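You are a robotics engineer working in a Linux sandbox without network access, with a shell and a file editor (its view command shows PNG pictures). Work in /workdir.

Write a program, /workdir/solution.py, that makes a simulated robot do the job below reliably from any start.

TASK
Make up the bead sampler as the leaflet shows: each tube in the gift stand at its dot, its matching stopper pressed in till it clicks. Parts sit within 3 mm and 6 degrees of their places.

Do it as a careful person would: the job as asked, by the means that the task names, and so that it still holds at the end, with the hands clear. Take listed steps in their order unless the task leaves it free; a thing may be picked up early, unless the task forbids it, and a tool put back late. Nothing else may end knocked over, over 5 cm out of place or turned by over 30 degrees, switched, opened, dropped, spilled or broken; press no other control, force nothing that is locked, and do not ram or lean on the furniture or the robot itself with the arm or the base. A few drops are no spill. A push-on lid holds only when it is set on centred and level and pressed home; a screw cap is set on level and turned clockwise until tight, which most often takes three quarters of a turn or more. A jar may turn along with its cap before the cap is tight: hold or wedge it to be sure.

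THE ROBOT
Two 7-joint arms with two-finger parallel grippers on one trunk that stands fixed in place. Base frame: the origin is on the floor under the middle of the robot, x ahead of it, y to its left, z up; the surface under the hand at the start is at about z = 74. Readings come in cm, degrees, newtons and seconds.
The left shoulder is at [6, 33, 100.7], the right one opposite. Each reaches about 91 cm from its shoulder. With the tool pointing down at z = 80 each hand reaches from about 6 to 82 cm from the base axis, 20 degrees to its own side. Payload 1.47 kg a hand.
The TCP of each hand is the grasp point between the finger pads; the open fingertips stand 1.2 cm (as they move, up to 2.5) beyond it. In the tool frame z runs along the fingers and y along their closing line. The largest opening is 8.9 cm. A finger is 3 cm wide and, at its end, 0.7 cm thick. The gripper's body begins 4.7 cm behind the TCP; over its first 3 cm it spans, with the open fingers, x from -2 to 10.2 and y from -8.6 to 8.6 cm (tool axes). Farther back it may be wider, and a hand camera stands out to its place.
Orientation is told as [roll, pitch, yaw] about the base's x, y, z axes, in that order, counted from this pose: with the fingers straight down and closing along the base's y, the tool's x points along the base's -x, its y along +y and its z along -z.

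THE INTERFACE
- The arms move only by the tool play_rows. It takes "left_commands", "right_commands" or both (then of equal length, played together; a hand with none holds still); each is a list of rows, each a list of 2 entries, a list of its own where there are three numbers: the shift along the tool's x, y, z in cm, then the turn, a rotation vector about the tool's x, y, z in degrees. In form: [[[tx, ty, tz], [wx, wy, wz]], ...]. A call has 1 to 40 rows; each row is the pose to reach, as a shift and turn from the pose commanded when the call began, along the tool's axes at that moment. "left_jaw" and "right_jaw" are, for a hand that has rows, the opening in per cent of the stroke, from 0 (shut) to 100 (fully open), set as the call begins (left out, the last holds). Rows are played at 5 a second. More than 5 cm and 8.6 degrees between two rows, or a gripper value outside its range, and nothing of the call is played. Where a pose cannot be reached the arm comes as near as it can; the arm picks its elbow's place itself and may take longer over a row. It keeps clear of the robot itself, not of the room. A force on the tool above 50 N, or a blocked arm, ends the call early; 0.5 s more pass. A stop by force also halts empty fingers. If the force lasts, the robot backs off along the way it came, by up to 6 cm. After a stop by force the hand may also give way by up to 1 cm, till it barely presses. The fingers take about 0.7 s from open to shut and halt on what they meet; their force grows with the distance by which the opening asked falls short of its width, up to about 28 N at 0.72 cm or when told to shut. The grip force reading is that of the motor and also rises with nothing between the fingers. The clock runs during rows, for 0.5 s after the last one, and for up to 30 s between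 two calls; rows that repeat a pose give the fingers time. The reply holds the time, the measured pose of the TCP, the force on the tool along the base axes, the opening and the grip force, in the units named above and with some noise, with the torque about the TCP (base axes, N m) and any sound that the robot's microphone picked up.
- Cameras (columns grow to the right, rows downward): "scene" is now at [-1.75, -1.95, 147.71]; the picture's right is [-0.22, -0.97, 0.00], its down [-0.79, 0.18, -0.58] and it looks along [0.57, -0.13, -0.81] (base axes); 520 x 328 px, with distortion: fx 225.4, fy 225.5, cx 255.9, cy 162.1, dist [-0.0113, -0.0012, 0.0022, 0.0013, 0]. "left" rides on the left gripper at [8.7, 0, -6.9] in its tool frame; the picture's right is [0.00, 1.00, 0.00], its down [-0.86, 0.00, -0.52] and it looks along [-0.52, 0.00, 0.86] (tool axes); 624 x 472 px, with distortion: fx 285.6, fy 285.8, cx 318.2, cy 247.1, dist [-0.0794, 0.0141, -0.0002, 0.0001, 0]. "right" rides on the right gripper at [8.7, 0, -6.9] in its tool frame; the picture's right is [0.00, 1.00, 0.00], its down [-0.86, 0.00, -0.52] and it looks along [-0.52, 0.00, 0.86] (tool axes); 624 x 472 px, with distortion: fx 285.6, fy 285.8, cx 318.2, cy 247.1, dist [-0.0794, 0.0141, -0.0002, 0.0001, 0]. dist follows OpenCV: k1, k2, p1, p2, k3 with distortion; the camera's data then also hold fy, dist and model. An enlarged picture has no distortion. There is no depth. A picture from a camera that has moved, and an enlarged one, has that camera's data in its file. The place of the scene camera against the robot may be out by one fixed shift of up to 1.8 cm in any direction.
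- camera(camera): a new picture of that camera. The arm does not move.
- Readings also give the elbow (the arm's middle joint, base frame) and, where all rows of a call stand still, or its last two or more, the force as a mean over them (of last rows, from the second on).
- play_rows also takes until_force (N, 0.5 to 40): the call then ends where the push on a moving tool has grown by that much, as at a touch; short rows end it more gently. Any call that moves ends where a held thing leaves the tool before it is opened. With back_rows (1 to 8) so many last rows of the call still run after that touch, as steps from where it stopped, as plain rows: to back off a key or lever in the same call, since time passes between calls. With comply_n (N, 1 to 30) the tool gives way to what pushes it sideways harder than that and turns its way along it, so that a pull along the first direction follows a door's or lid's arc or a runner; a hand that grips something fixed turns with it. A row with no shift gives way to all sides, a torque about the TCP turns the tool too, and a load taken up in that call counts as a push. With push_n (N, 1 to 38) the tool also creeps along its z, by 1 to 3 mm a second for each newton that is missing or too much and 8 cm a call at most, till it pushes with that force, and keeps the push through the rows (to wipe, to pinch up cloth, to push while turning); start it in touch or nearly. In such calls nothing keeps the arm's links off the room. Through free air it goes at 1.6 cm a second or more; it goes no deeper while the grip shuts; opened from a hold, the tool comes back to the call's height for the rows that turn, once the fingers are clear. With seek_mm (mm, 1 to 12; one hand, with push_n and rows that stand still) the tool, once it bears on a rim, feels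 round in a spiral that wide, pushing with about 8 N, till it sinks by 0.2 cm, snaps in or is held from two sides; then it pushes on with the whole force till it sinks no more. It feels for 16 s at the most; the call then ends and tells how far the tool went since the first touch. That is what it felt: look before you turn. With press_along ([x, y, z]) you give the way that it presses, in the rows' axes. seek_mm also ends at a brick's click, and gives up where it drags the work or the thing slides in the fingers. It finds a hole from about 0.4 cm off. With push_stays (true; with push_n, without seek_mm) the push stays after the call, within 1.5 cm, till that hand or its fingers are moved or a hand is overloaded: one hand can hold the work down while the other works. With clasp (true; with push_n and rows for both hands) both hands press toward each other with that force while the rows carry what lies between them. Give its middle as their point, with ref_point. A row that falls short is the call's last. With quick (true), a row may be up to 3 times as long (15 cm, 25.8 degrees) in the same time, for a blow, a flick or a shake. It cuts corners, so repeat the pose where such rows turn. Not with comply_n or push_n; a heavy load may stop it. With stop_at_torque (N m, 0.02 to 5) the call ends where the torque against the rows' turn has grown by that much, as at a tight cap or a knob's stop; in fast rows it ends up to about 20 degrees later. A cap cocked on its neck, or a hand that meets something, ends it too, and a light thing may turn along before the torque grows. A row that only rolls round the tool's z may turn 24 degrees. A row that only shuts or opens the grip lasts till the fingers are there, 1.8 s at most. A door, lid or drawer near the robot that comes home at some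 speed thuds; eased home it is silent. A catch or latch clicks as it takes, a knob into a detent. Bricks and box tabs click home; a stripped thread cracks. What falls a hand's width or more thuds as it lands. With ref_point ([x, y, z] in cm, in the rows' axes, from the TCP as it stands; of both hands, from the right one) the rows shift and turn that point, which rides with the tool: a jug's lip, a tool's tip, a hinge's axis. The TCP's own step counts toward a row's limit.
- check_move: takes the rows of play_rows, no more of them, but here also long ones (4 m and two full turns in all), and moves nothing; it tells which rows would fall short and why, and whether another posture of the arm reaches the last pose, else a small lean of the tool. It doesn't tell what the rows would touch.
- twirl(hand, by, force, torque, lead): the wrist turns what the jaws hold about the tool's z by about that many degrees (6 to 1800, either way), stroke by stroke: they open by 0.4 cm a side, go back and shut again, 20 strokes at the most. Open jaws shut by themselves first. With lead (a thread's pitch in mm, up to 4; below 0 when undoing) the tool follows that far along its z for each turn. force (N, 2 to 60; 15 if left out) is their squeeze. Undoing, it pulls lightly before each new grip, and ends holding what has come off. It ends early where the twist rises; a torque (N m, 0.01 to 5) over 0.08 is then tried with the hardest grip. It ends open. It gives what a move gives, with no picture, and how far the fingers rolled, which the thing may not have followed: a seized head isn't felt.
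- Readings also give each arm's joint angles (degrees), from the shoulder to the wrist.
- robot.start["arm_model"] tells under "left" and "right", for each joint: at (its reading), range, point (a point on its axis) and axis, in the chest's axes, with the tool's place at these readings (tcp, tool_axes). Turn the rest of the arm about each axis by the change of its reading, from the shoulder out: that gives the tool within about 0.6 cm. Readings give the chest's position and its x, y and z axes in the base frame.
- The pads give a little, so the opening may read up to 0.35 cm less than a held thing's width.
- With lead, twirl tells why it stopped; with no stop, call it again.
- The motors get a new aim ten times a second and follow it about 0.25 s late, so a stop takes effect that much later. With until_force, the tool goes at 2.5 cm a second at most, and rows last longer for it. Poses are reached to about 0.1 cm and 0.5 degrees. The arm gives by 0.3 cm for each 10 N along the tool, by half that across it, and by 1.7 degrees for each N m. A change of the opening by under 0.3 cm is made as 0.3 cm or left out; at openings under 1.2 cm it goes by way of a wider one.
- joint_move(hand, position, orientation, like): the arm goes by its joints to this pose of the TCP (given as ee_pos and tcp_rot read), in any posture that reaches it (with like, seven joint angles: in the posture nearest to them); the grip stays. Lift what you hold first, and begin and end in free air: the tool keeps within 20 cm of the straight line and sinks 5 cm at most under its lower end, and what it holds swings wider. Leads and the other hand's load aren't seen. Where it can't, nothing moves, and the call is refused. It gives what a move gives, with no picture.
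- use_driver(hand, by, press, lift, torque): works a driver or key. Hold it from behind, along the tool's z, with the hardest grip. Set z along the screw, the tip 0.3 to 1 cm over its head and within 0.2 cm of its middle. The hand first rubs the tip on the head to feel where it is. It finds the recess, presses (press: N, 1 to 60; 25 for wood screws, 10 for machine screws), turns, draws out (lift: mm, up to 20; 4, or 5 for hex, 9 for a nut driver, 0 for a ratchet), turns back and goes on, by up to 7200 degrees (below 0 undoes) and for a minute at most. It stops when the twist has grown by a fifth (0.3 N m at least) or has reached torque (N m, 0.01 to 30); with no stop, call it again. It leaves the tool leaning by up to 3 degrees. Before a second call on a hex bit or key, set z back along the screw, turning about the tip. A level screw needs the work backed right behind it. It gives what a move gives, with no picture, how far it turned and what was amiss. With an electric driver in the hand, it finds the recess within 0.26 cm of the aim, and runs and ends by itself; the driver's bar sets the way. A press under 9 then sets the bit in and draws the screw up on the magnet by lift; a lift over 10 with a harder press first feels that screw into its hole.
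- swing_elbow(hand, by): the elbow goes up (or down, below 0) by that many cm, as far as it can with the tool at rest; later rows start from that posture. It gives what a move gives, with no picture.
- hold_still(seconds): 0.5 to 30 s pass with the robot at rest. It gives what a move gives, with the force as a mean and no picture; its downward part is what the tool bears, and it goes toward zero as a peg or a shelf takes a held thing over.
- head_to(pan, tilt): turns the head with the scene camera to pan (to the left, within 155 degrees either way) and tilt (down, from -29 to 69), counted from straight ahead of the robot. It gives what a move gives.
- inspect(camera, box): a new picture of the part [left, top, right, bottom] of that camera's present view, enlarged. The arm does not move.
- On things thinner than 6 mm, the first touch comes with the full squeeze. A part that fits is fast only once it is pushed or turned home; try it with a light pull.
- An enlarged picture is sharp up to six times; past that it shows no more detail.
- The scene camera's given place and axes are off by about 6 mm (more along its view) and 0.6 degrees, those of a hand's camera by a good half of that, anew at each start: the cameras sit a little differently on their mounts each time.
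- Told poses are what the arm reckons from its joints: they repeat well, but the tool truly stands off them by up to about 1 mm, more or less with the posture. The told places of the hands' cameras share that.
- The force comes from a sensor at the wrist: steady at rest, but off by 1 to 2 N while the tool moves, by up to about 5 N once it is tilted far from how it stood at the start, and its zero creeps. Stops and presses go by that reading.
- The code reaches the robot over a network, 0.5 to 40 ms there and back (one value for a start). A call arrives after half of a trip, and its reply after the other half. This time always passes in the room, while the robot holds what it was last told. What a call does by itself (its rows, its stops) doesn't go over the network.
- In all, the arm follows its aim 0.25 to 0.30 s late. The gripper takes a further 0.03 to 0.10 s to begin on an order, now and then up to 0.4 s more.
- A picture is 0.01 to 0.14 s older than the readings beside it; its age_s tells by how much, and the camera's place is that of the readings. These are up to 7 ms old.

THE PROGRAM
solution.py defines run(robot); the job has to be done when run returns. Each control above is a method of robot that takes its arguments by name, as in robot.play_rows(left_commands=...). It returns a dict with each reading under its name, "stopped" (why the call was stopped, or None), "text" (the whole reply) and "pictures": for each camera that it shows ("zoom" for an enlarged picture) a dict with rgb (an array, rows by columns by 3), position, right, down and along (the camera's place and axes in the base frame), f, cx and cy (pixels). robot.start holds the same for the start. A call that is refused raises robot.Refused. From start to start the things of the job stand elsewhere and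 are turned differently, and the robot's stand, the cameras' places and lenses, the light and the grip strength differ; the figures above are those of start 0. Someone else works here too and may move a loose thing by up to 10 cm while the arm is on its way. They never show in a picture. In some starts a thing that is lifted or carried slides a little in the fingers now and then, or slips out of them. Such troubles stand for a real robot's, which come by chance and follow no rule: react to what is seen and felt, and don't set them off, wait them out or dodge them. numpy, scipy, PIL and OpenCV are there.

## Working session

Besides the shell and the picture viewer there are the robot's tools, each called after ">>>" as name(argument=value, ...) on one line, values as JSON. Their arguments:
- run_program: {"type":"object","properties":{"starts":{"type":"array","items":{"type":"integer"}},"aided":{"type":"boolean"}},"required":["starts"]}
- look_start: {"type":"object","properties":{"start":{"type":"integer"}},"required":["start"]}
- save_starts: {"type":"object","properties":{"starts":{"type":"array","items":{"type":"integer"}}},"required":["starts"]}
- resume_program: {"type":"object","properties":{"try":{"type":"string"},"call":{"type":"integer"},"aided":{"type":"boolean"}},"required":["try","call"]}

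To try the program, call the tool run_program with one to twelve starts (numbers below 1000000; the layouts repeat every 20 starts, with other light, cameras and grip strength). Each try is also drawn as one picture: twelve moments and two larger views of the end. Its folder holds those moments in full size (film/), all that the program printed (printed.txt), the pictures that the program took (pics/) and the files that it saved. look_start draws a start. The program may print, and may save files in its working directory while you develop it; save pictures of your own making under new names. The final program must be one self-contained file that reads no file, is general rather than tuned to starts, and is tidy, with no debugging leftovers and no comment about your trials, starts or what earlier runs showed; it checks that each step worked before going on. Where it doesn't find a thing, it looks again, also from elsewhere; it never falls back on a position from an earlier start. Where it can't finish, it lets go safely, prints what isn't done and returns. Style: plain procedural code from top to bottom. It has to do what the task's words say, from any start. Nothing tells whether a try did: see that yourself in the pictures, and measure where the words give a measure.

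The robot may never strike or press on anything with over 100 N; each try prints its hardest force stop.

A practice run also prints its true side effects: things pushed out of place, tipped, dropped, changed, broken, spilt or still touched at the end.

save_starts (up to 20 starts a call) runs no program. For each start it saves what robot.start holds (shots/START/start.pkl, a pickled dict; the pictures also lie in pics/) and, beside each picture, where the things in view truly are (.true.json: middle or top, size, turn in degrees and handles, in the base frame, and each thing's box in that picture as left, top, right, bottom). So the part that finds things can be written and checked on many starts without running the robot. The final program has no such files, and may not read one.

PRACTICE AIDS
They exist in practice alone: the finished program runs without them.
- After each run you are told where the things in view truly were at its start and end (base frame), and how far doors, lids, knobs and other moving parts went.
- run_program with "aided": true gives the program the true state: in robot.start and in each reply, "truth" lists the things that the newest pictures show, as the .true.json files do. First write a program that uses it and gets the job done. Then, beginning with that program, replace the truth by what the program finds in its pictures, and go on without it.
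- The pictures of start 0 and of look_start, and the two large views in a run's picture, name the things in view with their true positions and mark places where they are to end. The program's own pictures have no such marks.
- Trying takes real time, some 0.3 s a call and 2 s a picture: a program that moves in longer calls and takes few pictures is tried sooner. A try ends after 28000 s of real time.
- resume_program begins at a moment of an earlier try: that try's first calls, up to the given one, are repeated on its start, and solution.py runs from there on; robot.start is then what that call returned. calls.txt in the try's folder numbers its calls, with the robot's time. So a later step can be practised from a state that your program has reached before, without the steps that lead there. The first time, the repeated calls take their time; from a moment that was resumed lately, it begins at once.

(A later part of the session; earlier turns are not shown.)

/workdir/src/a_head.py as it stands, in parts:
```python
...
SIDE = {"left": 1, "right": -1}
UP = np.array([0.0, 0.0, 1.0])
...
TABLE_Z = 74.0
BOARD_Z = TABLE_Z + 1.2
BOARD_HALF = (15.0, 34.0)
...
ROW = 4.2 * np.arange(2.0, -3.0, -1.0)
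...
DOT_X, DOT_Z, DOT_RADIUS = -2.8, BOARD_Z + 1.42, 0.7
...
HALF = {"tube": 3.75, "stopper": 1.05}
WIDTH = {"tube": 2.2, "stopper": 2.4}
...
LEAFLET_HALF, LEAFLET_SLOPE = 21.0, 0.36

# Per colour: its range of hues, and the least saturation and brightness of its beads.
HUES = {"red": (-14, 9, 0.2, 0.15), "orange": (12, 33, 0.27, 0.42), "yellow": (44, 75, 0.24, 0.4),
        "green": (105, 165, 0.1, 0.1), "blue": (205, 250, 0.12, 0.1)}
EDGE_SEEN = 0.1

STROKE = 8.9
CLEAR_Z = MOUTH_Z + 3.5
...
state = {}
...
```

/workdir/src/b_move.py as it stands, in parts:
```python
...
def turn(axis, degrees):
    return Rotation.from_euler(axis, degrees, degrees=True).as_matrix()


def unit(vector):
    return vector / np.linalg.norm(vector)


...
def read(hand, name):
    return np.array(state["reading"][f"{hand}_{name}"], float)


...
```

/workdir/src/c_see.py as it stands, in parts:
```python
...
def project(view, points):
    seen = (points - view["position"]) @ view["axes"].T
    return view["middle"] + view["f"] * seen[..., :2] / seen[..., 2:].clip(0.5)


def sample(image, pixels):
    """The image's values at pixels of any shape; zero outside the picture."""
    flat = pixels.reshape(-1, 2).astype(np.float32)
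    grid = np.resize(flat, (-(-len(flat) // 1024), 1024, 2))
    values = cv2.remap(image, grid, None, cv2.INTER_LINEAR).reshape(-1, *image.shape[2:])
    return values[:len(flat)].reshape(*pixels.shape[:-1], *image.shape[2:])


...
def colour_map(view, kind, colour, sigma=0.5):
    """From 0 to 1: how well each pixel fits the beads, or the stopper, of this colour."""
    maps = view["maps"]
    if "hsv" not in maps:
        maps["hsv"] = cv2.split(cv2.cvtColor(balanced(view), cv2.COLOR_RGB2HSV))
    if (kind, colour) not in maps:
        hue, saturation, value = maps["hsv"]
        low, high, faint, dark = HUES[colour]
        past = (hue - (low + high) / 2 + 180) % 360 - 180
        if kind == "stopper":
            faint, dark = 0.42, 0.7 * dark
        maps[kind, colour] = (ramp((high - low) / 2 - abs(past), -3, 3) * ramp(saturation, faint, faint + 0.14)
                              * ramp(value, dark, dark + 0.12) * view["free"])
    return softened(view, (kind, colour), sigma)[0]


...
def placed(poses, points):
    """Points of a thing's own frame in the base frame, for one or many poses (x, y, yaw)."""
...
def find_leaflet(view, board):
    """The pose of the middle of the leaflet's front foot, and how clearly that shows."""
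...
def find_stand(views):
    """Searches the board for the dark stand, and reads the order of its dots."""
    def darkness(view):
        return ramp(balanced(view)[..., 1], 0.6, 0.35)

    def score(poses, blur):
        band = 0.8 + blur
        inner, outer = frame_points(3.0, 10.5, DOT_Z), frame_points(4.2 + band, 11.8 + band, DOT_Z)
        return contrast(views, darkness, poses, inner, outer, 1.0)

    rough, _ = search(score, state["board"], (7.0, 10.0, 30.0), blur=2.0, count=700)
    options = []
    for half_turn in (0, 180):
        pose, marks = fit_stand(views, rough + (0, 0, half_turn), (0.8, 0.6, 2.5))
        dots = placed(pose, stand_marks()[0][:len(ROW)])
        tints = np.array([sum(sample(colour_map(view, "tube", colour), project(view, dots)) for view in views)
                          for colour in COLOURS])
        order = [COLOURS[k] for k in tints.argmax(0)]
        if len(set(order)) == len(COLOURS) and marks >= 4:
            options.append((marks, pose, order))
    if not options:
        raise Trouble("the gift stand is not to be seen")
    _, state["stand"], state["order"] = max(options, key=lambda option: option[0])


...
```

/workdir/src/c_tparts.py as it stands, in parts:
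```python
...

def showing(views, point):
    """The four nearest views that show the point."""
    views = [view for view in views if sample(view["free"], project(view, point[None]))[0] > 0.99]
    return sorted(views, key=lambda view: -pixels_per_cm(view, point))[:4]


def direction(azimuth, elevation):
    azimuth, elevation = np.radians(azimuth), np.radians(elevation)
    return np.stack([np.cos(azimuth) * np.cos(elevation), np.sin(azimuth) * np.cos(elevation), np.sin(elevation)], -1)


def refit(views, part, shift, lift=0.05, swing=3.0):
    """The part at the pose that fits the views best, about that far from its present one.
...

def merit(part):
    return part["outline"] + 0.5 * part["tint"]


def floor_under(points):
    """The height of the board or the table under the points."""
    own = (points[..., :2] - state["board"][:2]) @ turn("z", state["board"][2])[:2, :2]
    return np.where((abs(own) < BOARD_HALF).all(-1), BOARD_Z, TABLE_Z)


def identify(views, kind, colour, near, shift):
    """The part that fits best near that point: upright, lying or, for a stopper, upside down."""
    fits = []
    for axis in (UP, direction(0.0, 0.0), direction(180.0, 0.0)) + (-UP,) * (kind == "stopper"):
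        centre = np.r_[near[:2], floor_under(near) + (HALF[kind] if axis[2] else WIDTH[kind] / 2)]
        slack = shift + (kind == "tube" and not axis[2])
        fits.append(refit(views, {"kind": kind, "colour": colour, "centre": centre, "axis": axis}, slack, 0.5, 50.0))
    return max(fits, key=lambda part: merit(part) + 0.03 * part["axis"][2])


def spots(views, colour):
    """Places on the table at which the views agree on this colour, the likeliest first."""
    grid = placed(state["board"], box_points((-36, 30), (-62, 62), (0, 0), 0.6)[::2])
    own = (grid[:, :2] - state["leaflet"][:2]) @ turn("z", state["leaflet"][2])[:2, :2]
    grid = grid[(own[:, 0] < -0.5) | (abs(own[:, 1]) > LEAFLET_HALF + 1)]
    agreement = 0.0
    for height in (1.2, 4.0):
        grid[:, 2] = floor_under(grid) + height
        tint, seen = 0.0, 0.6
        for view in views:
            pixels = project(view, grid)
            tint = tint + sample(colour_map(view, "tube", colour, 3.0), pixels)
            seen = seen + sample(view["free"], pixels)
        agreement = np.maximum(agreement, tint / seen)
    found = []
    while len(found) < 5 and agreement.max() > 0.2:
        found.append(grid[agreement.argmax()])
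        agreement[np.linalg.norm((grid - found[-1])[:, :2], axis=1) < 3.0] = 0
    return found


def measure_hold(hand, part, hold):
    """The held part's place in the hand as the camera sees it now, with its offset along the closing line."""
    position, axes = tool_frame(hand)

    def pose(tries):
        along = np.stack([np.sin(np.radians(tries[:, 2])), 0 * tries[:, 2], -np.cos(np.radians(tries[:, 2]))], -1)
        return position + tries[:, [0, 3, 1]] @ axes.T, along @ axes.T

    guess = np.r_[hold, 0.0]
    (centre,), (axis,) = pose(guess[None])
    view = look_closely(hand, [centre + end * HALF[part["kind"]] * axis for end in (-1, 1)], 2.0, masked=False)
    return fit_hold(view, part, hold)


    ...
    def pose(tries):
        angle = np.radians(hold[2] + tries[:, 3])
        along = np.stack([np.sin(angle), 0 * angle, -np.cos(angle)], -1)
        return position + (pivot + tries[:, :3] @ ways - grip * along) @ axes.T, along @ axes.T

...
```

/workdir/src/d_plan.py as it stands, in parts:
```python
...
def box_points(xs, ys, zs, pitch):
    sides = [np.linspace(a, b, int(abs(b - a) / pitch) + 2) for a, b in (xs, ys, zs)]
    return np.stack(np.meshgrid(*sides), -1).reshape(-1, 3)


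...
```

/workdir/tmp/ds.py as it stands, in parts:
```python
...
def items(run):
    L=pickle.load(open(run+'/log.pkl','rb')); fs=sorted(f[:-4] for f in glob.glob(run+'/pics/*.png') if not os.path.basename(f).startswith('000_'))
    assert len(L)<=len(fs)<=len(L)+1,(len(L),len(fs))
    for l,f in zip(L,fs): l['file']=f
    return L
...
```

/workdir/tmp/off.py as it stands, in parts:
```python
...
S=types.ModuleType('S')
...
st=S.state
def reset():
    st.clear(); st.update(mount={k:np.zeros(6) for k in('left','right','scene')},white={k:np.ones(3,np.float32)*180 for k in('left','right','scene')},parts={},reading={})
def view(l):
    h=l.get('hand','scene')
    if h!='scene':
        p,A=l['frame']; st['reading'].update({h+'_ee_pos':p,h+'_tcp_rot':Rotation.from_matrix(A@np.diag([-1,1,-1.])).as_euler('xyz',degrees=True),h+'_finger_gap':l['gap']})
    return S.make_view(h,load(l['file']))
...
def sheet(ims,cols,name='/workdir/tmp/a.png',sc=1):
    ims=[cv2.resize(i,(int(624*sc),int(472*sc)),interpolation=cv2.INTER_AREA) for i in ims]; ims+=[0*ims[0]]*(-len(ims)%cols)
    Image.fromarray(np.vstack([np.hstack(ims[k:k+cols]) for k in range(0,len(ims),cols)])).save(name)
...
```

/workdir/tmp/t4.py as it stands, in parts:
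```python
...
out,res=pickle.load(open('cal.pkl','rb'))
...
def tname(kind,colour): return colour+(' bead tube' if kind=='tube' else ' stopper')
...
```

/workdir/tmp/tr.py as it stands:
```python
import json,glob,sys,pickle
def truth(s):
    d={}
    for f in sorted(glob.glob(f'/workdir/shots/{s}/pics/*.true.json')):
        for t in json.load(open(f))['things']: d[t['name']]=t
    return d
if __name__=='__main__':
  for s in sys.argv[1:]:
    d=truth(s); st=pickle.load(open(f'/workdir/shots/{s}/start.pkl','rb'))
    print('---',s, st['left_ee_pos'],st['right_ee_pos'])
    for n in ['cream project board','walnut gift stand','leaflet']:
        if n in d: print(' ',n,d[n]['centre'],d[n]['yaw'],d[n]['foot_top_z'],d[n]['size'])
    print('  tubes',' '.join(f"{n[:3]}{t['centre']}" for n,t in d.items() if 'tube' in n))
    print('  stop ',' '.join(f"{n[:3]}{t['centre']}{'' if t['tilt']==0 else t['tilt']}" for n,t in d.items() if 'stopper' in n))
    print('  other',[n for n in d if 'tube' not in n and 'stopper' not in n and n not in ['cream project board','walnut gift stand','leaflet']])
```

```bash
cd /workdir/tmp && cat > t7.py <<'E'
from t4 import *
for r in RUNS[int(sys.argv[1])::2]:
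    reset(); st.update(out[r]); L=items(r); T=L[13]['known']; t0=time.time()
    st['leaflet'],_=S.find_leaflet(view(L[0]),st['board'])
    vs=[view(l) for l in L if l['tag'] in('survey','cal')]
    print(r)
    for c in S.COLOURS:
        txt=''
        for p in S.spots(vs,c):
            w=S.showing(vs,p)
            d={k:np.linalg.norm((np.array(T[tname(k,c)]['centre'])-p)[:2]) for k in S.HALF if tname(k,c) in T}
            k0=min(d,key=d.get); txt+=f" [{k0[0].upper() if d[k0]<2 else '-'} n{len(w)}"
            for k in S.HALF:
                P=S.identify(w,k,c,p,0.6); txt+=f" {P['outline']:.2f}/{P['tint']:.2f}{'ULD'[1-int(round(P['axis'][2]))]}"
                if k==k0 and d[k0]<2: txt+='(%.1f)'%np.linalg.norm(P['centre']-T[tname(k,c)]['centre'])
            txt+=']'
        print(' ',c[0],txt)
    print('  %.0fs'%(time.time()-t0),flush=True)
E
export OMP_NUM_THREADS=1 OPENBLAS_NUM_THREADS=1; (timeout 500 python3 t7.py 0 > o1.txt 2>&1 &  timeout 500 python3 t7.py 1 > o2.txt 2>&1; wait; cat o1.txt o2.txt)
```

```text
/workdir/runs/009_start7
  r  [S n4 0.42/0.34L 0.90/0.92U(0.1)] [- n4 0.41/0.20L 0.45/0.34L] [T n4 0.62/0.27U(0.7) 0.60/0.08U] [- n3 0.60/0.22L 0.48/-0.00L] [- n4 0.34/0.33L 0.22/0.13U]
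  o  [S n4 0.33/0.31L 0.88/0.96U(0.2)] [- n4 0.38/0.20L 0.46/0.43L] [T n4 0.71/0.29U(0.4) 0.31/0.00U] [- n3 0.42/0.11L 0.33/0.00L] [- n4 0.41/0.06L 0.77/0.00U]
  y  [S n4 0.39/0.34L 0.91/0.95U(0.1)] [T n4 0.79/0.40U(0.2) 0.31/0.02U] [- n4 0.41/0.20L 0.49/0.29L] [- n4 0.29/0.31U 0.60/0.90L]
  g  [S n4 0.39/0.11L 0.85/0.74U(0.2)] [T n4 0.70/0.34U(0.4) 0.43/0.00L] [- n4 0.49/0.08L 0.42/0.22L] [- n4 0.64/0.28U 0.34/0.01L] [- n4 0.40/0.10L 0.59/0.67L]
  b  [S n4 0.35/0.32U 0.89/0.95U(0.1)] [T n4 0.65/0.35U(0.3) 0.41/0.05L] [- n4 0.45/0.14L 0.53/0.19D] [- n4 0.29/0.20L 0.39/0.06L] [- n4 0.35/0.39U 0.66/0.72U]
  45s
/workdir/runs/010_start10
  r  [S n4 0.38/0.11L 0.82/0.89U(0.1)] [- n4 0.31/0.21L 0.38/0.23U] [T n4 0.68/0.25U(0.3) 0.44/0.12L] [- n4 0.33/0.23L 0.24/0.16U] [- n4 0.52/0.07L 0.74/0.84L]
  o  [S n4 0.30/0.36L 0.84/0.95U(0.1)] [- n4 0.46/0.18L 0.35/0.40L] [T n4 0.72/0.34U(0.4) 0.35/0.14L] [- n4 0.39/0.09L 0.27/-0.00L] [- n4 0.37/0.08L 0.76/-0.00U]
  y  [S n4 0.36/0.45U 0.86/0.89U(0.1)] [T n4 0.83/0.42U(0.2) 0.41/0.03U] [- n4 0.42/0.15L 0.40/0.27U] [- n4 0.41/0.10L 0.58/0.86D] [- n4 0.41/0.21L 0.32/0.18L]
  g  [S n4 0.36/0.28L 0.78/0.61U(0.1)] [T n4 0.67/0.34U(0.4) 0.37/0.00L] [- n4 0.38/0.14L 0.38/0.20L] [- n4 0.45/0.12L 0.64/0.73L] [- n4 0.67/0.35U 0.37/0.00L]
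  b  [S n4 0.49/0.38L 0.88/0.93U(0.1)] [- n4 0.34/0.20L 0.45/0.24U] [T n4 0.75/0.36U(0.6) 0.41/0.06L] [- n4 0.70/0.32U 0.37/0.09L] [- n4 0.76/0.34U 0.40/0.09L]
  46s
/workdir/runs/010_start22
  r  [S n4 0.47/0.13L 0.86/0.86U(0.1)] [T n4 0.45/0.20U(0.1) 0.48/0.01U] [- n4 0.47/0.22L 0.46/0.37L] [- n4 0.48/0.05L 0.28/0.00U] [- n4 0.47/0.13L 0.69/0.86L]
  o  [- n4 0.44/0.21L 0.82/-0.02U] [- n4 0.37/0.17L 0.73/-0.00U] [- n4 0.28/0.25L 0.42/0.39L] [S n4 0.48/0.13L 0.85/0.52U(0.1)] [- n2 0.37/0.12L 0.28/-0.00L]
  y  [S n4 0.43/0.29U 0.81/0.61U(0.0)] [T n4 0.71/0.30U(0.3) 0.43/0.06U] [- n4 0.40/0.17L 0.52/0.34L] [- n4 0.33/0.27U 0.35/0.12L] [- n3 0.41/-0.06U 0.35/0.00L]
  g  [S n4 0.32/0.46U 0.81/0.76U(0.1)] [T n4 0.76/0.35U(0.1) 0.84/0.00U] [- n4 0.39/0.18L 0.41/0.17L] [- n4 0.51/0.10L 0.67/0.72L] [- n3 0.48/0.10L 0.35/-0.00L]
  b  [S n4 0.36/0.32L 0.89/0.94U(0.1)] [T n4 0.68/0.45U(0.3) 0.36/0.11L] [- n4 0.51/0.18L 0.51/0.31L] [- n4 0.67/0.44U 0.32/0.06L] [- n2 0.60/0.24L 0.25/0.00U]
  41s
/workdir/runs/010_start3
  r  [S n4 0.28/0.40U 0.83/0.82U(0.2)] [- n4 0.51/0.13L 0.45/0.27L] [T n4 0.44/0.23U(0.3) 0.41/0.01U] [- n4 0.42/0.11L 0.80/0.82U] [- n4 0.46/0.03L 0.36/-0.00L]
  o  [S n4 0.39/0.09L 0.87/0.93U(0.2)] [- n4 0.38/0.20L 0.44/0.26U] [T n4 0.80/0.37U(0.3) 0.40/-0.01U] [- n2 0.36/0.08L 0.25/0.00L] [- n2 0.32/0.10L 0.34/0.00L]
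  y  [S n4 0.43/0.39U 0.86/0.90U(0.1)] [T n4 0.82/0.52U(0.1) 0.42/0.11U] [- n4 0.44/0.15L 0.50/0.37L] [- n4 0.15/0.50L 0.55/0.82L] [- n4 0.82/0.52U 0.33/0.05L]
  g  [S n4 0.18/0.36U 0.81/0.66U(0.3)] [T n4 0.72/0.36U(0.1) 0.51/0.00U] [- n4 0.50/0.03L 0.40/0.14L] [- n4 0.40/0.09L 0.74/0.66L] [- n4 0.43/0.11L 0.80/0.67U]
  b  [S n4 0.33/0.49U 0.89/0.95U(0.1)] [- n4 0.49/0.27L 0.46/0.23U] [T n4 0.56/0.32U(0.5) 0.36/0.12L] [- n4 0.59/0.34U 0.36/0.11L] [- n2 0.50/0.02L 0.20/0.00L]
  40s
/workdir/runs/010_start8
  r  [S n4 0.26/0.39U 0.86/0.91U(0.2)] [- n4 0.44/0.21L 0.46/0.32L] [T n4 0.47/0.20U(0.3) 0.39/-0.00U] [- n4 0.26/0.38U 0.86/0.91U] [- n4 0.26/0.39U 0.56/0.88L]
  o  [S n4 0.25/0.29U 0.87/0.92U(0.1)] [- n4 0.40/0.20L 0.41/0.32L] [T n4 0.67/0.38U(0.1) 0.46/0.09U] [- n3 0.34/0.09L 0.22/0.00U] [- n2 0.46/0.06L 0.35/0.00L]
  y  [S n4 0.41/0.43U 0.88/0.89U(0.1)] [- n4 0.39/0.18L 0.49/0.24U] [T n4 0.67/0.29U(0.1) 0.32/0.10U] [- n4 0.29/0.34L 0.61/0.80L]
  g  [S n4 0.34/0.31L 0.79/0.63U(0.3)] [T n4 0.69/0.27U(0.1) 0.49/0.00U] [- n4 0.38/0.17L 0.38/0.11L] [- n4 0.41/0.11L 0.75/0.47U] [- n4 0.45/0.27L 0.46/0.00L]
  b  [S n4 0.31/0.39U 0.86/0.94U(0.1)] [- n4 0.47/0.20L 0.49/0.24U] [T n4 0.69/0.37U(0.1) 0.56/0.07U] [- n4 0.63/0.36U 0.48/0.13D] [- n2 0.47/0.00L 0.46/0.00L]
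  38s
/workdir/runs/010_start0
  r  [S n4 0.33/0.41U 0.86/0.91U(0.1)] [T n4 0.76/0.48U(0.1) 0.46/0.14L] [- n4 0.52/0.11L 0.48/0.36L] [- n4 0.40/0.16L 0.82/0.90U] [- n3 0.57/0.08L 0.20/0.25L]
  o  [S n4 0.37/0.30L 0.91/0.96U(0.2)] [- n4 0.39/0.20L 0.43/0.38L] [T n4 0.71/0.37U(0.3) 0.40/0.13L] [- n4 0.44/0.03L 0.82/0.00U] [- n3 0.21/0.11L 0.22/0.00L]
  y  [S n4 0.38/0.34U 0.90/0.94U(0.1)] [T n4 0.80/0.33U(0.1) 0.86/0.00U] [- n4 0.45/0.16L 0.52/0.35L] [- n4 0.26/0.29L 0.66/0.90L] [- n4 0.36/0.16L 0.28/0.09L]
  g  [S n4 0.34/0.36L 0.82/0.75U(0.2)] [T n4 0.70/0.37U(0.2) 0.56/0.00U] [- n4 0.36/0.18L 0.38/0.14U] [- n4 0.44/0.43U 0.81/0.74U] [- n4 0.33/0.33L 0.59/0.00U]
  b  [S n4 0.22/0.35U 0.89/0.95U(0.1)] [- n4 0.36/0.19L 0.44/0.23U] [T n4 0.66/0.27U(0.4) 0.38/0.07L] [- n3 0.16/0.07U 0.11/0.00U] [- n3 0.15/0.07U 0.19/0.00L]
  48s
/workdir/runs/010_start18
  r  [S n4 0.44/0.34L 0.87/0.90U(0.1)] [- n4 0.38/0.15L 0.42/0.25U] [T n4 0.66/0.31U(0.2) 0.49/0.08U] [- n4 0.45/0.34L 0.87/0.90U]
  o  [- n4 0.40/0.19L 0.45/0.36L] [- n4 0.44/0.15L 0.80/-0.02U] [- n4 0.35/0.26L 0.47/0.04L] [S n4 0.40/0.29U 0.87/0.73U(0.2)] [T n4 0.74/0.36U(0.2) 0.34/0.09U]
  y  [S n4 0.42/0.41U 0.89/0.95U(0.2)] [- n4 0.40/0.18L 0.49/0.34L] [T n4 0.74/0.42U(0.2) 0.32/0.14D] [- n4 0.45/0.21L 0.77/0.92L] [- n4 0.36/0.11L 0.36/0.00L]
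  g  [S n4 0.52/0.10L 0.83/0.70U(0.1)] [T n4 0.66/0.30U(0.2) 0.52/0.00U] [- n4 0.35/0.16L 0.39/0.12L] [- n4 0.51/0.16L 0.59/0.73L] [- n4 0.45/0.28L 0.38/0.00L]
  b  [S n4 0.30/0.40U 0.88/0.90U(0.1)] [- n4 0.53/0.12L 0.52/0.32L] [T n4 0.70/0.46U(0.2) 0.51/0.09U] [- n4 0.32/0.36U 0.83/0.77U] [- n4 0.70/0.42U 0.43/-0.02L]
  46s
/workdir/runs/010_start25
  r  [S n4 0.34/0.34L 0.87/0.88U(0.3)] [- n4 0.49/0.19L 0.49/0.36L] [T n4 0.44/0.19U(0.2) 0.47/0.05U] [- n4 0.29/0.37L 0.44/0.83L] [- n4 0.62/0.18U 0.34/-0.01L]
  o  [S n4 0.39/0.30U 0.85/0.89U(0.1)] [- n4 0.38/0.24L 0.43/0.42L] [T n4 0.74/0.28U(0.3) 0.46/0.00U] [- n4 0.41/0.12L 0.80/0.00U] [- n4 0.38/0.32U 0.85/0.89U]
  y  [S n4 0.48/0.42U 0.85/0.88U(0.2)] [T n4 0.78/0.40U(0.1) 0.33/0.09U] [- n4 0.48/0.17L 0.45/0.35L] [- n4 0.52/0.46U 0.66/0.62U] [- n4 0.21/0.25L 0.43/-0.00L]
  g  [S n4 0.52/0.11L 0.77/0.71U(0.4)] [T n4 0.71/0.37U(0.2) 0.56/0.00U] [- n4 0.39/0.17L 0.38/0.21L] [- n4 0.30/0.40L 0.61/0.75L] [- n4 0.71/0.37U 0.56/0.00U]
  b  [S n4 0.35/0.35L 0.85/0.89U(0.1)] [- n4 0.50/0.20L 0.51/0.32L] [T n4 0.60/0.33U(0.3) 0.53/0.06U] [- n1 0.74/0.07L 0.55/0.00L] [- n2 0.49/0.05L 0.29/0.00U]
  42s
/workdir/runs/010_start34
  r  [S n4 0.29/0.35U 0.85/0.91U(0.1)] [- n4 0.40/0.17L 0.41/0.33L] [T n4 0.58/0.36U(0.1) 0.34/0.04L] [- n4 0.38/0.48L 0.62/0.88L] [- n4 0.60/0.29U 0.34/-0.00L]
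  o  [S n4 0.19/0.35U 0.86/0.82U(0.1)] [- n4 0.33/0.21L 0.47/0.38L] [T n4 0.61/0.39U(0.2) 0.30/0.19L] [- n4 0.41/0.14L 0.75/0.00U] [- n4 0.38/0.18L 0.78/0.00U]
  y  [S n4 0.38/0.12L 0.86/0.93U(0.1)] [- n4 0.42/0.15L 0.49/0.35L] [T n4 0.68/0.36U(0.1) 0.33/0.15L] [- n4 0.22/0.31L 0.86/0.93U] [- n4 0.34/0.13L 0.36/0.00L]
  g  [S n4 0.34/0.37L 0.78/0.73U(0.1)] [T n4 0.68/0.31U(0.2) 0.58/0.00U] [- n4 0.39/0.11L 0.41/0.18L] [- n4 0.48/0.22L 0.55/0.79L] [- n4 0.51/0.29L 0.49/0.00U]
  b  [S n4 0.54/0.43L 0.92/0.97U(0.1)] [T n4 0.58/0.27U(0.2) 0.37/0.08L] [- n4 0.57/0.46L 0.51/0.31L] [- n2 0.17/0.08U 0.16/0.00U] [- n2 0.19/0.04U 0.28/0.00U]
  41s
```

```bash
cd /workdir/tmp && python3 - <<'E'
from tr import truth
import numpy as np
R={'tube':[],'stopper':[]}
for s in range(20):
    d=truth(s); b=np.array(d['cream project board']['centre'][:2])
    for n,t in d.items():
        for k in R:
            if k in n: R[k].append(np.r_[np.array(t['centre'][:2])-b,t['centre'][0],t['centre'][1],s])
    o=[n for n in d if 'tube' not in n and 'stopper' not in n and n not in ['cream project board','walnut gift stand','leaflet']]
    if o: print(s,o)
for k in R:
    a=np.array(R[k]); print(k,len(a),a.min(0),a.max(0)); print([tuple(np.round(x[[0,1,4]]).astype(int).tolist()) for x in a if abs(x[0])>14 or abs(x[1])>33 or abs(x[1])<14])
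E
python3 - <<'E'
import sys; sys.path.insert(0,'/workdir/tmp')
import os; os.chdir('/workdir/tmp')
from t4 import *
ims=[]
for r in (RUNS[3],RUNS[4]):
    reset(); st.update(out[r]); L=items(r)
    for l in L:
        if l['tag']=='survey' and l['hand']=='right':
            v=view(l); m=S.colour_map(v,'tube','orange'); im=v['rgb'].copy(); 
            p=np.array(L[13]['known']['orange stopper']['centre'])+(0,0,1); u=S.project(v,p[None]); print(S.sample(v['rgb'],u),[S.sample(x,u) for x in v['maps']['hsv']],st['white']['right'])
            im=im*(1-m[...,None])+m[...,None]*np.array([255,0,255]); ims.append(im.astype(np.uint8))
sheet(ims,3,sc=0.9)
E
```

```text
[[254.12 179.67  77.32]] [array([36.81], dtype=float32), array([0.63], dtype=float32), array([1.13], dtype=float32)] [224.04 209.66 186.42]
[[254.59 167.89  76.66]] [array([32.25], dtype=float32), array([0.64], dtype=float32), array([1.13], dtype=float32)] [224.04 209.66 186.42]
[[254.83 197.85 115.14]] [array([37.71], dtype=float32), array([0.46], dtype=float32), array([1.14], dtype=float32)] [224.04 209.66 186.42]
[[254.55 211.27 133.43]] [array([46.24], dtype=float32), array([0.31], dtype=float32), array([1.12], dtype=float32)] [226.23 202.39 172.43]
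[[248.82 179.6  110.37]] [array([32.43], dtype=float32), array([0.42], dtype=float32), array([1.1], dtype=float32)] [226.23 202.39 172.43]
[[0. 0. 0.]] [array([0.], dtype=float32), array([0.], dtype=float32), array([0.], dtype=float32)] [226.23 202.39 172.43]Traceback (most recent call last):
  File "<stdin>", line 5, in <module>
KeyError: 'cream project board'
```

View /workdir/tmp/a.png

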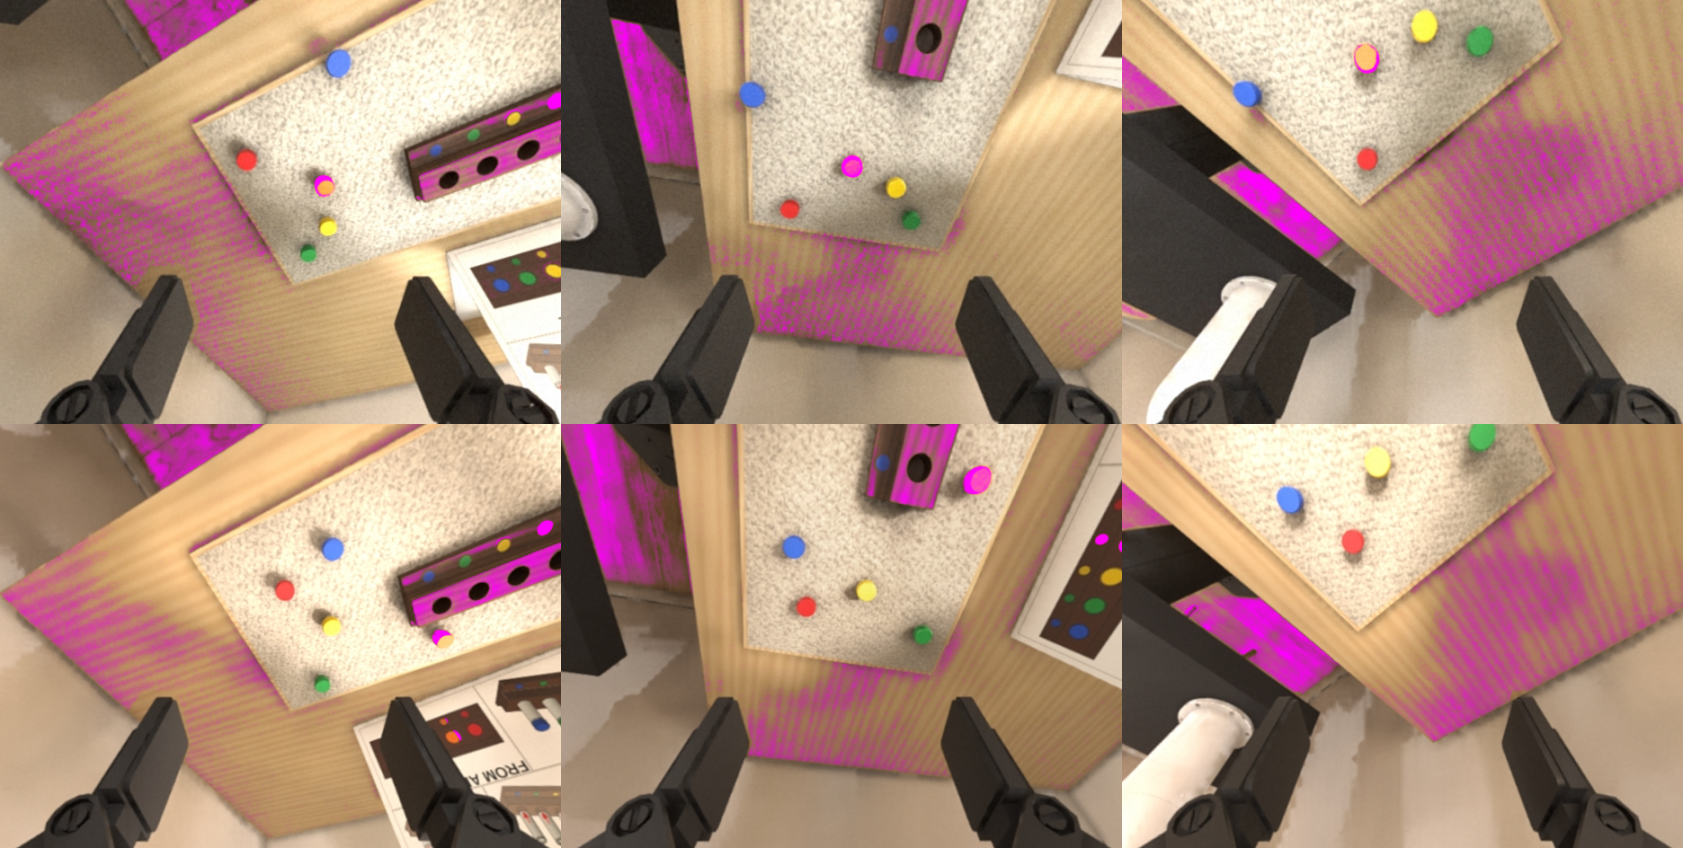

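```bash
cd /workdir/tmp && cat > t8.py <<'E'
from t4 import *
D={}
rng=np.random.default_rng(0)
for r in RUNS:
    reset(); st.update(out[r]); L=items(r); T=L[13]['known']
    for l in L[2:60]:
        if l['tag'].split()[0] not in('survey','cal','look'): continue
        v=view(l); S.colour_map(v,'tube','red'); hsv=np.dstack([*v['maps']['hsv'],v['rgb'][...,0]])
        def add(name,P):
            u=S.project(v,P); ok=S.sample(v['free'],u)>0.99; D.setdefault(name,[]).append(S.sample(hsv,u.round())[ok])
        for c in S.COLOURS:
            t=l['truth'].get(tname('tube',c))
            if t: add('T'+c,np.array(t['centre'])+rng.uniform((-.5,-.5,-1),(.5,.5,1.3),(60,3)))
            t=l['truth'].get(tname('stopper',c))
            if t: add('S'+c,np.array(t['centre'])+rng.uniform((-.5,-.5,0),(.5,.5,.8),(60,3)))
        if l['tag']=='survey':
            b=st['board']; add('table',np.r_[b[:2],74]+rng.uniform((-15,36,0),(15,46,0),(200,3))*(1,S.SIDE[l['hand']],1))
        add('walnut',S.placed(st['stand'],rng.uniform((1.8,-11,78.8),(2.1,11,78.8),(40,3))))
        add('felt',S.placed(st['stand'],rng.uniform((-12,-11,75.2),(-7,11,75.2),(40,3))))
D={k:np.vstack(x) for k,x in D.items()}; pickle.dump(D,open('px.pkl','wb'))
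for k,x in sorted(D.items()):
    h=(x[:,0]+60)%360-60
    for nm,m in(('',x[:,3]<248),('clip',x[:,3]>=248)):
        if m.sum()>30: print('%-8s%-5s%5d'%(k,nm,m.sum()),np.percentile(h[m],[5,25,50,75,95]).round(),np.percentile(x[m,1],[5,25,50,75,95]),np.percentile(x[m,2],[5,50,95]))
E
python3 t8.py; python3 - <<'E'
import sys; sys.path.insert(0,'/workdir/tmp')
from tr import truth
import numpy as np
R={'tube':[],'stopper':[]}
for s in range(20):
    d=truth(s)
    b=np.array(d['walnut gift stand']['centre'][:2])-(2.5,0) if 'walnut gift stand' in d else np.array(d['cream project board']['centre'][:2])
    for n,t in d.items():
        for k in R:
            if k in n: R[k].append(np.r_[np.array(t['centre'][:2])-b,t['centre'][0],t['centre'][1],s])
    o=[n for n in d if 'tube' not in n and 'stopper' not in n and n not in ['cream project board','walnut gift stand','leaflet']]
    if o: print(s,o)
for k in R:
    a=np.array(R[k]); print(k,len(a),a.min(0),a.max(0)); print([tuple(np.round(x[[0,1,4]]).astype(int).tolist()) for x in a if abs(x[0])>14 or abs(x[1])>33 or abs(x[1])<14])
E
```

```text
Sblue         4083 [224. 225. 226. 226. 226.] [0.65 0.7  0.73 0.75 0.77] [1.14 1.36 1.66]
Sgreen        3054 [132. 136. 137. 138. 140.] [0.57 0.61 0.62 0.65 0.67] [0.55 0.78 1.03]
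Sorange       3856 [25. 26. 27. 28. 30.] [0.58 0.75 0.8  0.82 0.85] [0.98 1.16 1.44]
Sorange clip  1139 [25. 29. 32. 35. 39.] [0.34 0.55 0.63 0.74 0.8 ] [1.1  1.14 1.42]
Sred          3389 [-3. -2. -1. -1.  0.] [0.66 0.71 0.73 0.75 0.77] [0.89 1.08 1.27]
Sred    clip   574 [-5. -4. -2. -1. -1.] [0.59 0.66 0.7  0.73 0.77] [1.1  1.13 1.32]
Syellow       2816 [51. 53. 53. 55. 65.] [0.53 0.75 0.83 0.86 0.9 ] [0.96 1.19 1.43]
Syellow clip  1551 [54. 57. 62. 70. 74.] [0.43 0.56 0.67 0.73 0.86] [1.13 1.29 1.45]
Tblue         3617 [223. 229. 231. 234. 242.] [0.13 0.26 0.36 0.44 0.53] [0.49 0.68 1.05]
Tgreen        4608 [110. 130. 136. 141. 154.] [0.14 0.21 0.25 0.3  0.35] [0.39 0.54 0.82]
Torange       4008 [13. 16. 18. 20. 24.] [0.11 0.36 0.43 0.49 0.58] [0.57 0.78 1.13]
Torange clip    57 [ 21.  24. 225. 234. 262.] [0.06 0.09 0.11 0.3  0.36] [1.12 1.25 1.58]
Tred          5617 [-11.  -4.  -1.   4. 218.] [0.11 0.3  0.36 0.42 0.53] [0.45 0.61 1.04]
Tred    clip    50 [-10. 215. 222. 226. 235.] [0.13 0.14 0.19 0.25 0.32] [1.16 1.53 1.83]
Tyellow       4186 [ 45.  47.  50.  53. 172.] [0.08 0.33 0.42 0.49 0.61] [0.56 0.82 1.24]
Tyellow clip   115 [ 53.  63. 200. 209. 220.] [0.07 0.13 0.21 0.33 0.47] [1.09 1.29 1.51]
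felt          2768 [ 28. 164. 210. 220. 240.] [0.   0.01 0.02 0.03 0.05] [0.85 1.04 1.33]
felt    clip   144 [ 58. 186. 196. 204. 210.] [0.01 0.03 0.05 0.08 0.13] [1.11 1.2  1.37]
table         9377 [34. 36. 37. 39. 47.] [0.14 0.21 0.27 0.32 0.36] [0.67 1.06 1.39]
table   clip  1423 [ 40.  51.  77. 107. 177.] [0.06 0.1  0.12 0.14 0.21] [1.18 1.3  1.48]
walnut        2854 [14. 17. 18. 20. 22.] [0.2  0.27 0.31 0.35 0.4 ] [0.46 0.62 0.84]Traceback (most recent call last):
  File "<stdin>", line 7, in <module>
KeyError: 'cream project board'
```

```bash
cd /workdir && python3 - <<'E'
s=open('src/a_head.py').read()
a=s.index('# Per colour: its range'); b=s.index('EDGE_SEEN')
s=s[:a]+'''# Per colour: its range of hues, and its least saturation and brightness. The dots are as the stoppers.
HUES = {"tube": {"red": (-14, 8, 0.18, 0.15), "orange": (11, 29, 0.28, 0.42), "yellow": (43, 70, 0.24, 0.4),
                 "green": (105, 165, 0.1, 0.1), "blue": (205, 250, 0.12, 0.1)},
        "stopper": {"red": (-14, 9, 0.42, 0.1), "orange": (17, 39, 0.44, 0.25), "yellow": (45, 80, 0.42, 0.25),
                    "green": (105, 165, 0.36, 0.07), "blue": (205, 250, 0.42, 0.07)}}
'''+s[b:]
open('src/a_head.py','w').write(s)
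s=open('src/c_see.py').read()
s=s.replace('HUES[colour]','HUES[kind][colour]').replace('''        if kind == "stopper":
            faint, dark = 0.42, 0.7 * dark
''','').replace('colour_map(view, "tube", colour), project(view, dots)','colour_map(view, "stopper", colour), project(view, dots)')
open('src/c_see.py','w').write(s)
s=open('src/c_tparts.py').read()
a=s.index('def showing'); b=s.index('def direction')
s=s[:a]+'''def showing(views, point):
    """The four steepest views that show the point."""
    views = [view for view in views if sample(view["free"], project(view, point[None]))[0] > 0.99]
    return sorted(views, key=lambda view: unit(point - view["position"])[2])[:4]


'''+s[b:]
a=s.index('def merit'); b=s.index('def measure_hold')
s=s[:a]+'''def merit(part):
    """How sure the sighting of a part is: about 1 for a clear one."""
    return max(0.0, part["outline"] - 0.2) * max(0.0, part["tint"]) ** 0.5 / CLEAR_SIGHTING[part["kind"]]


def own_place(pose, points):
    """The x and y of points in a thing's own frame."""
    return (points[..., :2] - pose[:2]) @ turn("z", pose[2])[:2, :2]


def floor_under(points):
    """The height of the board or the table under the points."""
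    return np.where((abs(own_place(state["board"], points)) < BOARD_HALF).all(-1), BOARD_Z, TABLE_Z)


def identify(views, kind, colour, near, shift, enough):
    """The part that fits best near that point: upright, lying or, for a stopper, upside down."""
    fits = []
    for axis in (UP, direction(0.0, 0.0), direction(180.0, 0.0)) + (-UP,) * (kind == "stopper"):
        centre = np.r_[near[:2], floor_under(near) + (HALF[kind] if axis[2] else WIDTH[kind] / 2)]
        slack = shift + (kind == "tube" and not axis[2])
        fits.append(refit(views, {"kind": kind, "colour": colour, "centre": centre, "axis": axis}, slack, 0.5, 50.0))
        if merit(fits[-1]) > enough:
            break
    return max(fits, key=lambda part: merit(part) + 0.05 * part["axis"][2])


def spots(views, kind, colour):
    """Places on the table at which the views agree on a patch of this colour, the likeliest first."""
    grid = placed(state["board"], box_points((-36, 30), (-62, 62), (0, 0), 0.6)[::2])
    own = own_place(state["leaflet"], grid)
    grid = grid[(own[:, 0] < -0.5) | (abs(own[:, 1]) > LEAFLET_HALF + 1)]
    agreement = 0.0
    for height in (1.2, 4.0):
        grid[:, 2] = floor_under(grid) + height
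        tint, seen = 0.0, 0.6
        for view in views:
            pixels = project(view, grid)
            tint = tint + sample(colour_map(view, kind, colour, 4.0) - colour_map(view, kind, colour, 16.0), pixels)
            seen = seen + sample(view["free"], pixels)
        agreement = np.maximum(agreement, tint / seen)
    found = []
    while len(found) < 6 and agreement.max() > 0.06:
        found.append(grid[agreement.argmax()])
        agreement[np.linalg.norm((grid - found[-1])[:, :2], axis=1) < 3.0] = 0
    return found


def search_views(views, kind, colour):
    """The best sighting of a part in wide views, away from the other things of its colour; or None."""
    others = [part["centre"] for key, part in state["parts"].items() if key[1] == colour and key[0] != kind]
    others.append(placed(state["stand"], (DOT_X, ROW[state["order"].index(colour)], DOT_Z)))
    others += state["false"]
    best = None
    for spot in spots(views, kind, colour):
        if showing(views, spot) and distance_across(spot, others) > 1.8:
            part = identify(showing(views, spot), kind, colour, spot, 0.6, 0.6)
            body = part["centre"] + np.linspace(-0.8, 0.8, 5)[:, None] * HALF[kind] * part["axis"]
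            if distance_across(body, others) > 1.8 and merit(part) > (merit(best) if best else 0.25):
                best = part
                if merit(best) > 0.7:
                    break
    return best


def distance_across(points, others):
    """The least level distance between two sets of points."""
    return np.linalg.norm((np.atleast_2d(points)[:, None] - np.array(others))[..., :2], axis=-1).min()


'''+s[b:]
open('src/c_tparts.py','w').write(s)
s=open('src/a_head.py').read()
s=s.replace('EDGE_SEEN = 0.1\n','EDGE_SEEN = 0.1\nCLEAR_SIGHTING = {"tube": 0.33, "stopper": 0.58}\n')
open('src/a_head.py','w').write(s)
E
cd tmp; cat > t7.py <<'E'
from t4 import *
for r in RUNS[int(sys.argv[1])::2]:
    reset(); st.update(out[r]); L=items(r); T=L[13]['known']; t0=time.time(); st['false']=[]
    st['leaflet'],_=S.find_leaflet(view(L[0]),st['board'])
    vs=[view(l) for l in L if l['tag'] in('survey','cal')]
    s0=st['stand']; S.find_stand(vs[:6]); txt=r[-8:]+' '+''.join(c[0] for c in st['order']); st['stand']=s0
    for k in ('stopper','tube'):
      for c in S.COLOURS:
        P=S.search_views(vs,k,c)
        if P: st['parts'][k,c]=P; txt+=f" {c[0]}{S.merit(P):.2f}{'ULD'[1-int(round(P['axis'][2]))]}"+'(%.1f)'%np.linalg.norm(P['centre']-T[tname(k,c)]['centre'])
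        else: txt+=' NONE'
    print(txt,'%.0fs'%(time.time()-t0),flush=True)
E
export OMP_NUM_THREADS=1 OPENBLAS_NUM_THREADS=1; (timeout 500 python3 t7.py 0 > o1.txt 2>&1 &  timeout 500 python3 t7.py 1 > o2.txt 2>&1; wait; cat o1.txt o2.txt)
python3 - <<'E'
import sys; sys.path.insert(0,'/workdir/tmp')
from tr import truth
import numpy as np
R={'tube':[],'stopper':[]}
for s in range(20):
    d=truth(s)
    if 'walnut gift stand' not in d: print('skip',s); continue
    b=np.array(d['walnut gift stand']['centre'][:2])-(2.5,0)
    for n,t in d.items():
        for k in R:
            if k in n: R[k].append(np.r_[np.array(t['centre'][:2])-b,t['centre'][0],t['centre'][1],s])
    o=[n for n in d if 'tube' not in n and 'stopper' not in n and n not in ['cream project board','walnut gift stand','leaflet']]
    if o: print(s,o)
for k in R:
    a=np.array(R[k]); print(k,len(a),a.min(0),a.max(0)); print([tuple(np.round(x[[0,1,4]]).astype(int).tolist()) for x in a if abs(x[0])>14 or abs(x[1])>33 or abs(x[1])<14])
E
```

```text
9_start7 roygb r1.15U(0.1) o1.17U(0.2) y1.17U(0.1) g1.03U(0.2) b1.20U(0.1) r0.68U(0.5) o0.69U(0.2) y1.08U(0.3) g0.97U(0.4) b0.80U(0.3) 9s
_start10 roygb r1.01U(0.1) o1.09U(0.1) y1.08U(0.1) g0.92U(0.1) b1.14U(0.1) r0.78U(0.3) o0.87U(0.4) y1.15U(0.3) g0.88U(0.2) b0.99U(0.6) 5s
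_start22 roygb r1.11U(0.1) o0.89U(0.1) y0.69U(0.2) g1.02U(0.3) b1.20U(0.1) r0.52U(0.4) o0.91U(0.2) y0.71U(0.0) g0.87U(0.1) b0.97U(0.3) 11s
0_start3 roygb r0.98U(0.2) o1.08U(0.1) y1.13U(0.1) g0.91U(0.2) b1.13U(0.1) r0.71U(0.4) o1.07U(0.3) y1.38U(0.1) g0.82U(0.2) b0.62U(0.4) 5s
0_start8 roygb r1.09U(0.2) o1.11U(0.1) y1.17U(0.1) g0.89U(0.2) b1.19U(0.1) r0.64U(0.2) o0.87U(0.1) y0.77U(0.1) g0.78U(0.2) b0.90U(0.1) 7s
0_start0 roygb r1.14U(0.2) o1.20U(0.2) y1.18U(0.1) g1.03U(0.1) b1.19U(0.1) r1.24U(0.2) o0.89U(0.3) y1.05U(0.0) g0.87U(0.2) b0.73U(0.4) 5s
_start18 roygb r1.10U(0.1) o1.00U(0.2) y1.19U(0.2) g0.98U(0.1) b1.12U(0.2) r0.84U(0.2) o0.95U(0.2) y1.08U(0.2) g0.86U(0.2) b1.03U(0.2) 4s
_start25 roygb r1.09U(0.3) o1.14U(0.1) y1.18U(0.2) g0.88U(0.2) b1.17U(0.1) r0.69U(0.2) o0.83U(0.3) y1.03U(0.1) g0.90U(0.2) b0.70U(0.3) 6s
_start34 roygb r1.11U(0.1) o1.03U(0.1) y1.10U(0.2) g1.00U(0.4) b1.22U(0.1) r0.69U(0.1) o0.75U(0.2) y0.87U(0.1) g0.79U(0.3) b0.60U(0.2) 9s
skip 7
tube 95 [-12.8  15.1  32.5   4.7   0. ] [10.1 39.2 71.5 38.7 19. ]
[(0, 34, 0), (-3, 34, 2), (9, 34, 4), (7, 39, 9), (6, 35, 10), (9, 36, 11), (6, 33, 12), (6, 33, 14), (5, 35, 16), (-3, 34, 17), (6, 36, 17)]
stopper 95 [-13.9 -39.   33.7 -47.4   0. ] [ 10.   -7.9  72.7 -10.1  19. ]
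[(10, -11, 0), (-6, -13, 0), (-12, -13, 1), (10, -8, 2), (-8, -10, 3), (4, -36, 6), (-6, -11, 6), (5, -37, 8), (-9, -14, 10), (-9, -13, 13), (9, -11, 14), (-4, -9, 14), (-2, -35, 15), (-8, -8, 16), (-7, -12, 17), (-2, -39, 19), (10, -12, 19)]
```

```bash
cd /workdir && grep -ho "heard[^.]*\." -r runs/*/printed.txt runs/*/calls.txt | sort | uniq -c | head; head -30 runs/010_start0/calls.txt | cut -c1-200; grep -h "press\|back\|short\|LOST\|TROUBLE\|MOVED" runs/010_start{3,34,10}/printed.txt | cut -c1-150 | head -50; grep -h "end" runs/010_start{3,34,10}/printed.txt | tail -12
```

```text
1 2.0 s joint_move
2 4.4 s joint_move
3 4.4 s camera
4 7.3 s play_rows
5 7.3 s camera
6 8.9 s play_rows
7 8.9 s camera
8 11.6 s play_rows
9 11.6 s camera
10 14.2 s play_rows
11 14.2 s camera
12 17.3 s play_rows
13 17.3 s camera
14 20.6 s play_rows
15 20.7 s camera
16 24.0 s play_rows
17 24.0 s camera
18 28.6 s play_rows
19 29.9 s joint_move
20 32.9 s play_rows
21 32.9 s camera
22 35.6 s play_rows
23 35.6 s camera
24 38.2 s play_rows
25 38.2 s camera
26 41.3 s play_rows
27 41.3 s camera
28 44.7 s play_rows
29 44.7 s camera
30 48.0 s play_rows
    press {'comply_n': 1} [ 0.23  0.28 -0.11] [-1.3 -1.6 23. ] True
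    back [ 0.18  0.24 -0.12] [ 0.   0.1 17.2]
    back [ 0.1   0.14 -0.09] [ 1.3  1.3 10.2]
    press {'comply_n': 1} [ 0.26  0.27 -0.07] [-1.8 -1.1 23. ] True
    short [-0.3  -0.31  4.43]
    press {'comply_n': 1} [ 0.2   0.19 -0.03] [-1.6 -0.9 23. ] True
    back [ 0.16  0.15 -0.03] [ 0.1  0.5 15.9]
    back [ 0.13  0.1  -0.03] [1.4 1.5 9.1]
    press {'comply_n': 1} [ 0.19  0.13 -0.06] [-1.7 -0.4 23.2] True
    short [-0.28 -0.32  4.74]
    press {'comply_n': 1} [ 0.18  0.12 -0.03] [-0.5 -0.2 19.2] True
    back [ 0.13  0.09 -0.02] [ 0.5  0.5 14.9]
    back [0.02 0.02 0.  ] [1.9 1.  7.7]
    press {'comply_n': 1} [ 0.17  0.02 -0.01] [-1.6 -2.  21.1] True
    back [ 0.08 -0.04 -0.01] [-0.7 -0.6 16.3]
    back [ 0.06 -0.04 -0.01] [ 0.5  0.1 11.3]
    short [-0.13 -0.14  4.94]
    press {'comply_n': 1} [ 0.24  0.13 -0.03] [-1.5 -1.2 22. ] True
    short [-0.33 -0.18  4.3 ]
    press {'comply_n': 1} [ 0.22  0.2  -0.12] [-1.4 -0.8 22.7] True
    back [ 0.24  0.2  -0.12] [-1.  -0.6 17.8]
    back [ 0.17  0.15 -0.12] [ 1.   0.9 11.8]
    short [-0.27 -0.16  5.02]
    press {'comply_n': 1} [ 0.1   0.13 -0.02] [-1.2 -0.9 21.4] True
    short [-0.32 -0.2   4.33]
    press {'comply_n': 1} [ 0.28  0.06 -0.06] [-1.1 -1.  23. ] True
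    back [ 0.2   0.05 -0.04] [-0.3 -0.5 17.1]
    back [ 0.15  0.03 -0.03] [ 1.   0.3 11. ]
    press {'comply_n': 1} [ 0.11  0.08 -0.05] [-1.4 -1.2 22.3] True
    back [ 0.08  0.05 -0.05] [ 0.  -0.2 16.9]
    back [ 0.03  0.   -0.05] [ 1.7  1.1 11.8]
    short [-0.24 -0.06  4.93]
    press {'comply_n': 1} [ 0.19  0.08 -0.06] [-1.7 -1.2 22.2] True
    short [-0.33 -0.16  4.26]
    press {'comply_n': 1} [ 0.17  0.15 -0.04] [-2.1 -1.2 22.3] True
    back [ 0.12  0.09 -0.05] [-0.4 -0.3 17.2]
    back [ 0.07  0.09 -0.04] [ 1.7  0.4 11.5]
    short [-0.27 -0.16  5.02]
    press {'comply_n': 1} [0.28 0.07 0.  ] [-1.6 -1.4 22.6] True
    short [-0.31 -0.14  4.23]
    press {'comply_n': 1} [0.18 0.03 0.04] [-1.4 -1.  22.1] True
    back [ 0.13 -0.    0.04] [ 0.  -0.1 16.8]
    back [ 0.1  -0.01  0.03] [ 1.6  0.5 11. ]
    end [0.1  0.   0.05] 0 [57.5 -2.   0. ]
    end [0.   0.   0.05] 0 [57.5 -2.   0. ]
    end [ 0.1   0.   -0.05] 0 [62.5 -7.   0. ]
    end [ 0.1  -0.1  -0.05] 0 [62.5 -7.   0. ]
    end [ 0.    0.   -0.05] 0 [62.4 -7.   0. ]
    end [ 0.    0.   -0.05] 0 [62.4 -7.   0. ]
    end [ 0.15 -0.01 -0.05] 0 [62.3 -6.4  1. ]
    end [ 0.05 -0.01  0.05] 0 [62.3 -6.4  1. ]
    end [0.07 0.09 0.05] 0 [62.3 -6.4  1. ]
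    end [ 0.1  -0.01  0.05] 0 [62.3 -6.4  1. ]
    end [0.13 0.09 0.05] 0 [62.3 -6.4  1. ]
    end [ 0.25 -0.01  0.05] 0 [62.3 -6.4  1. ]
```

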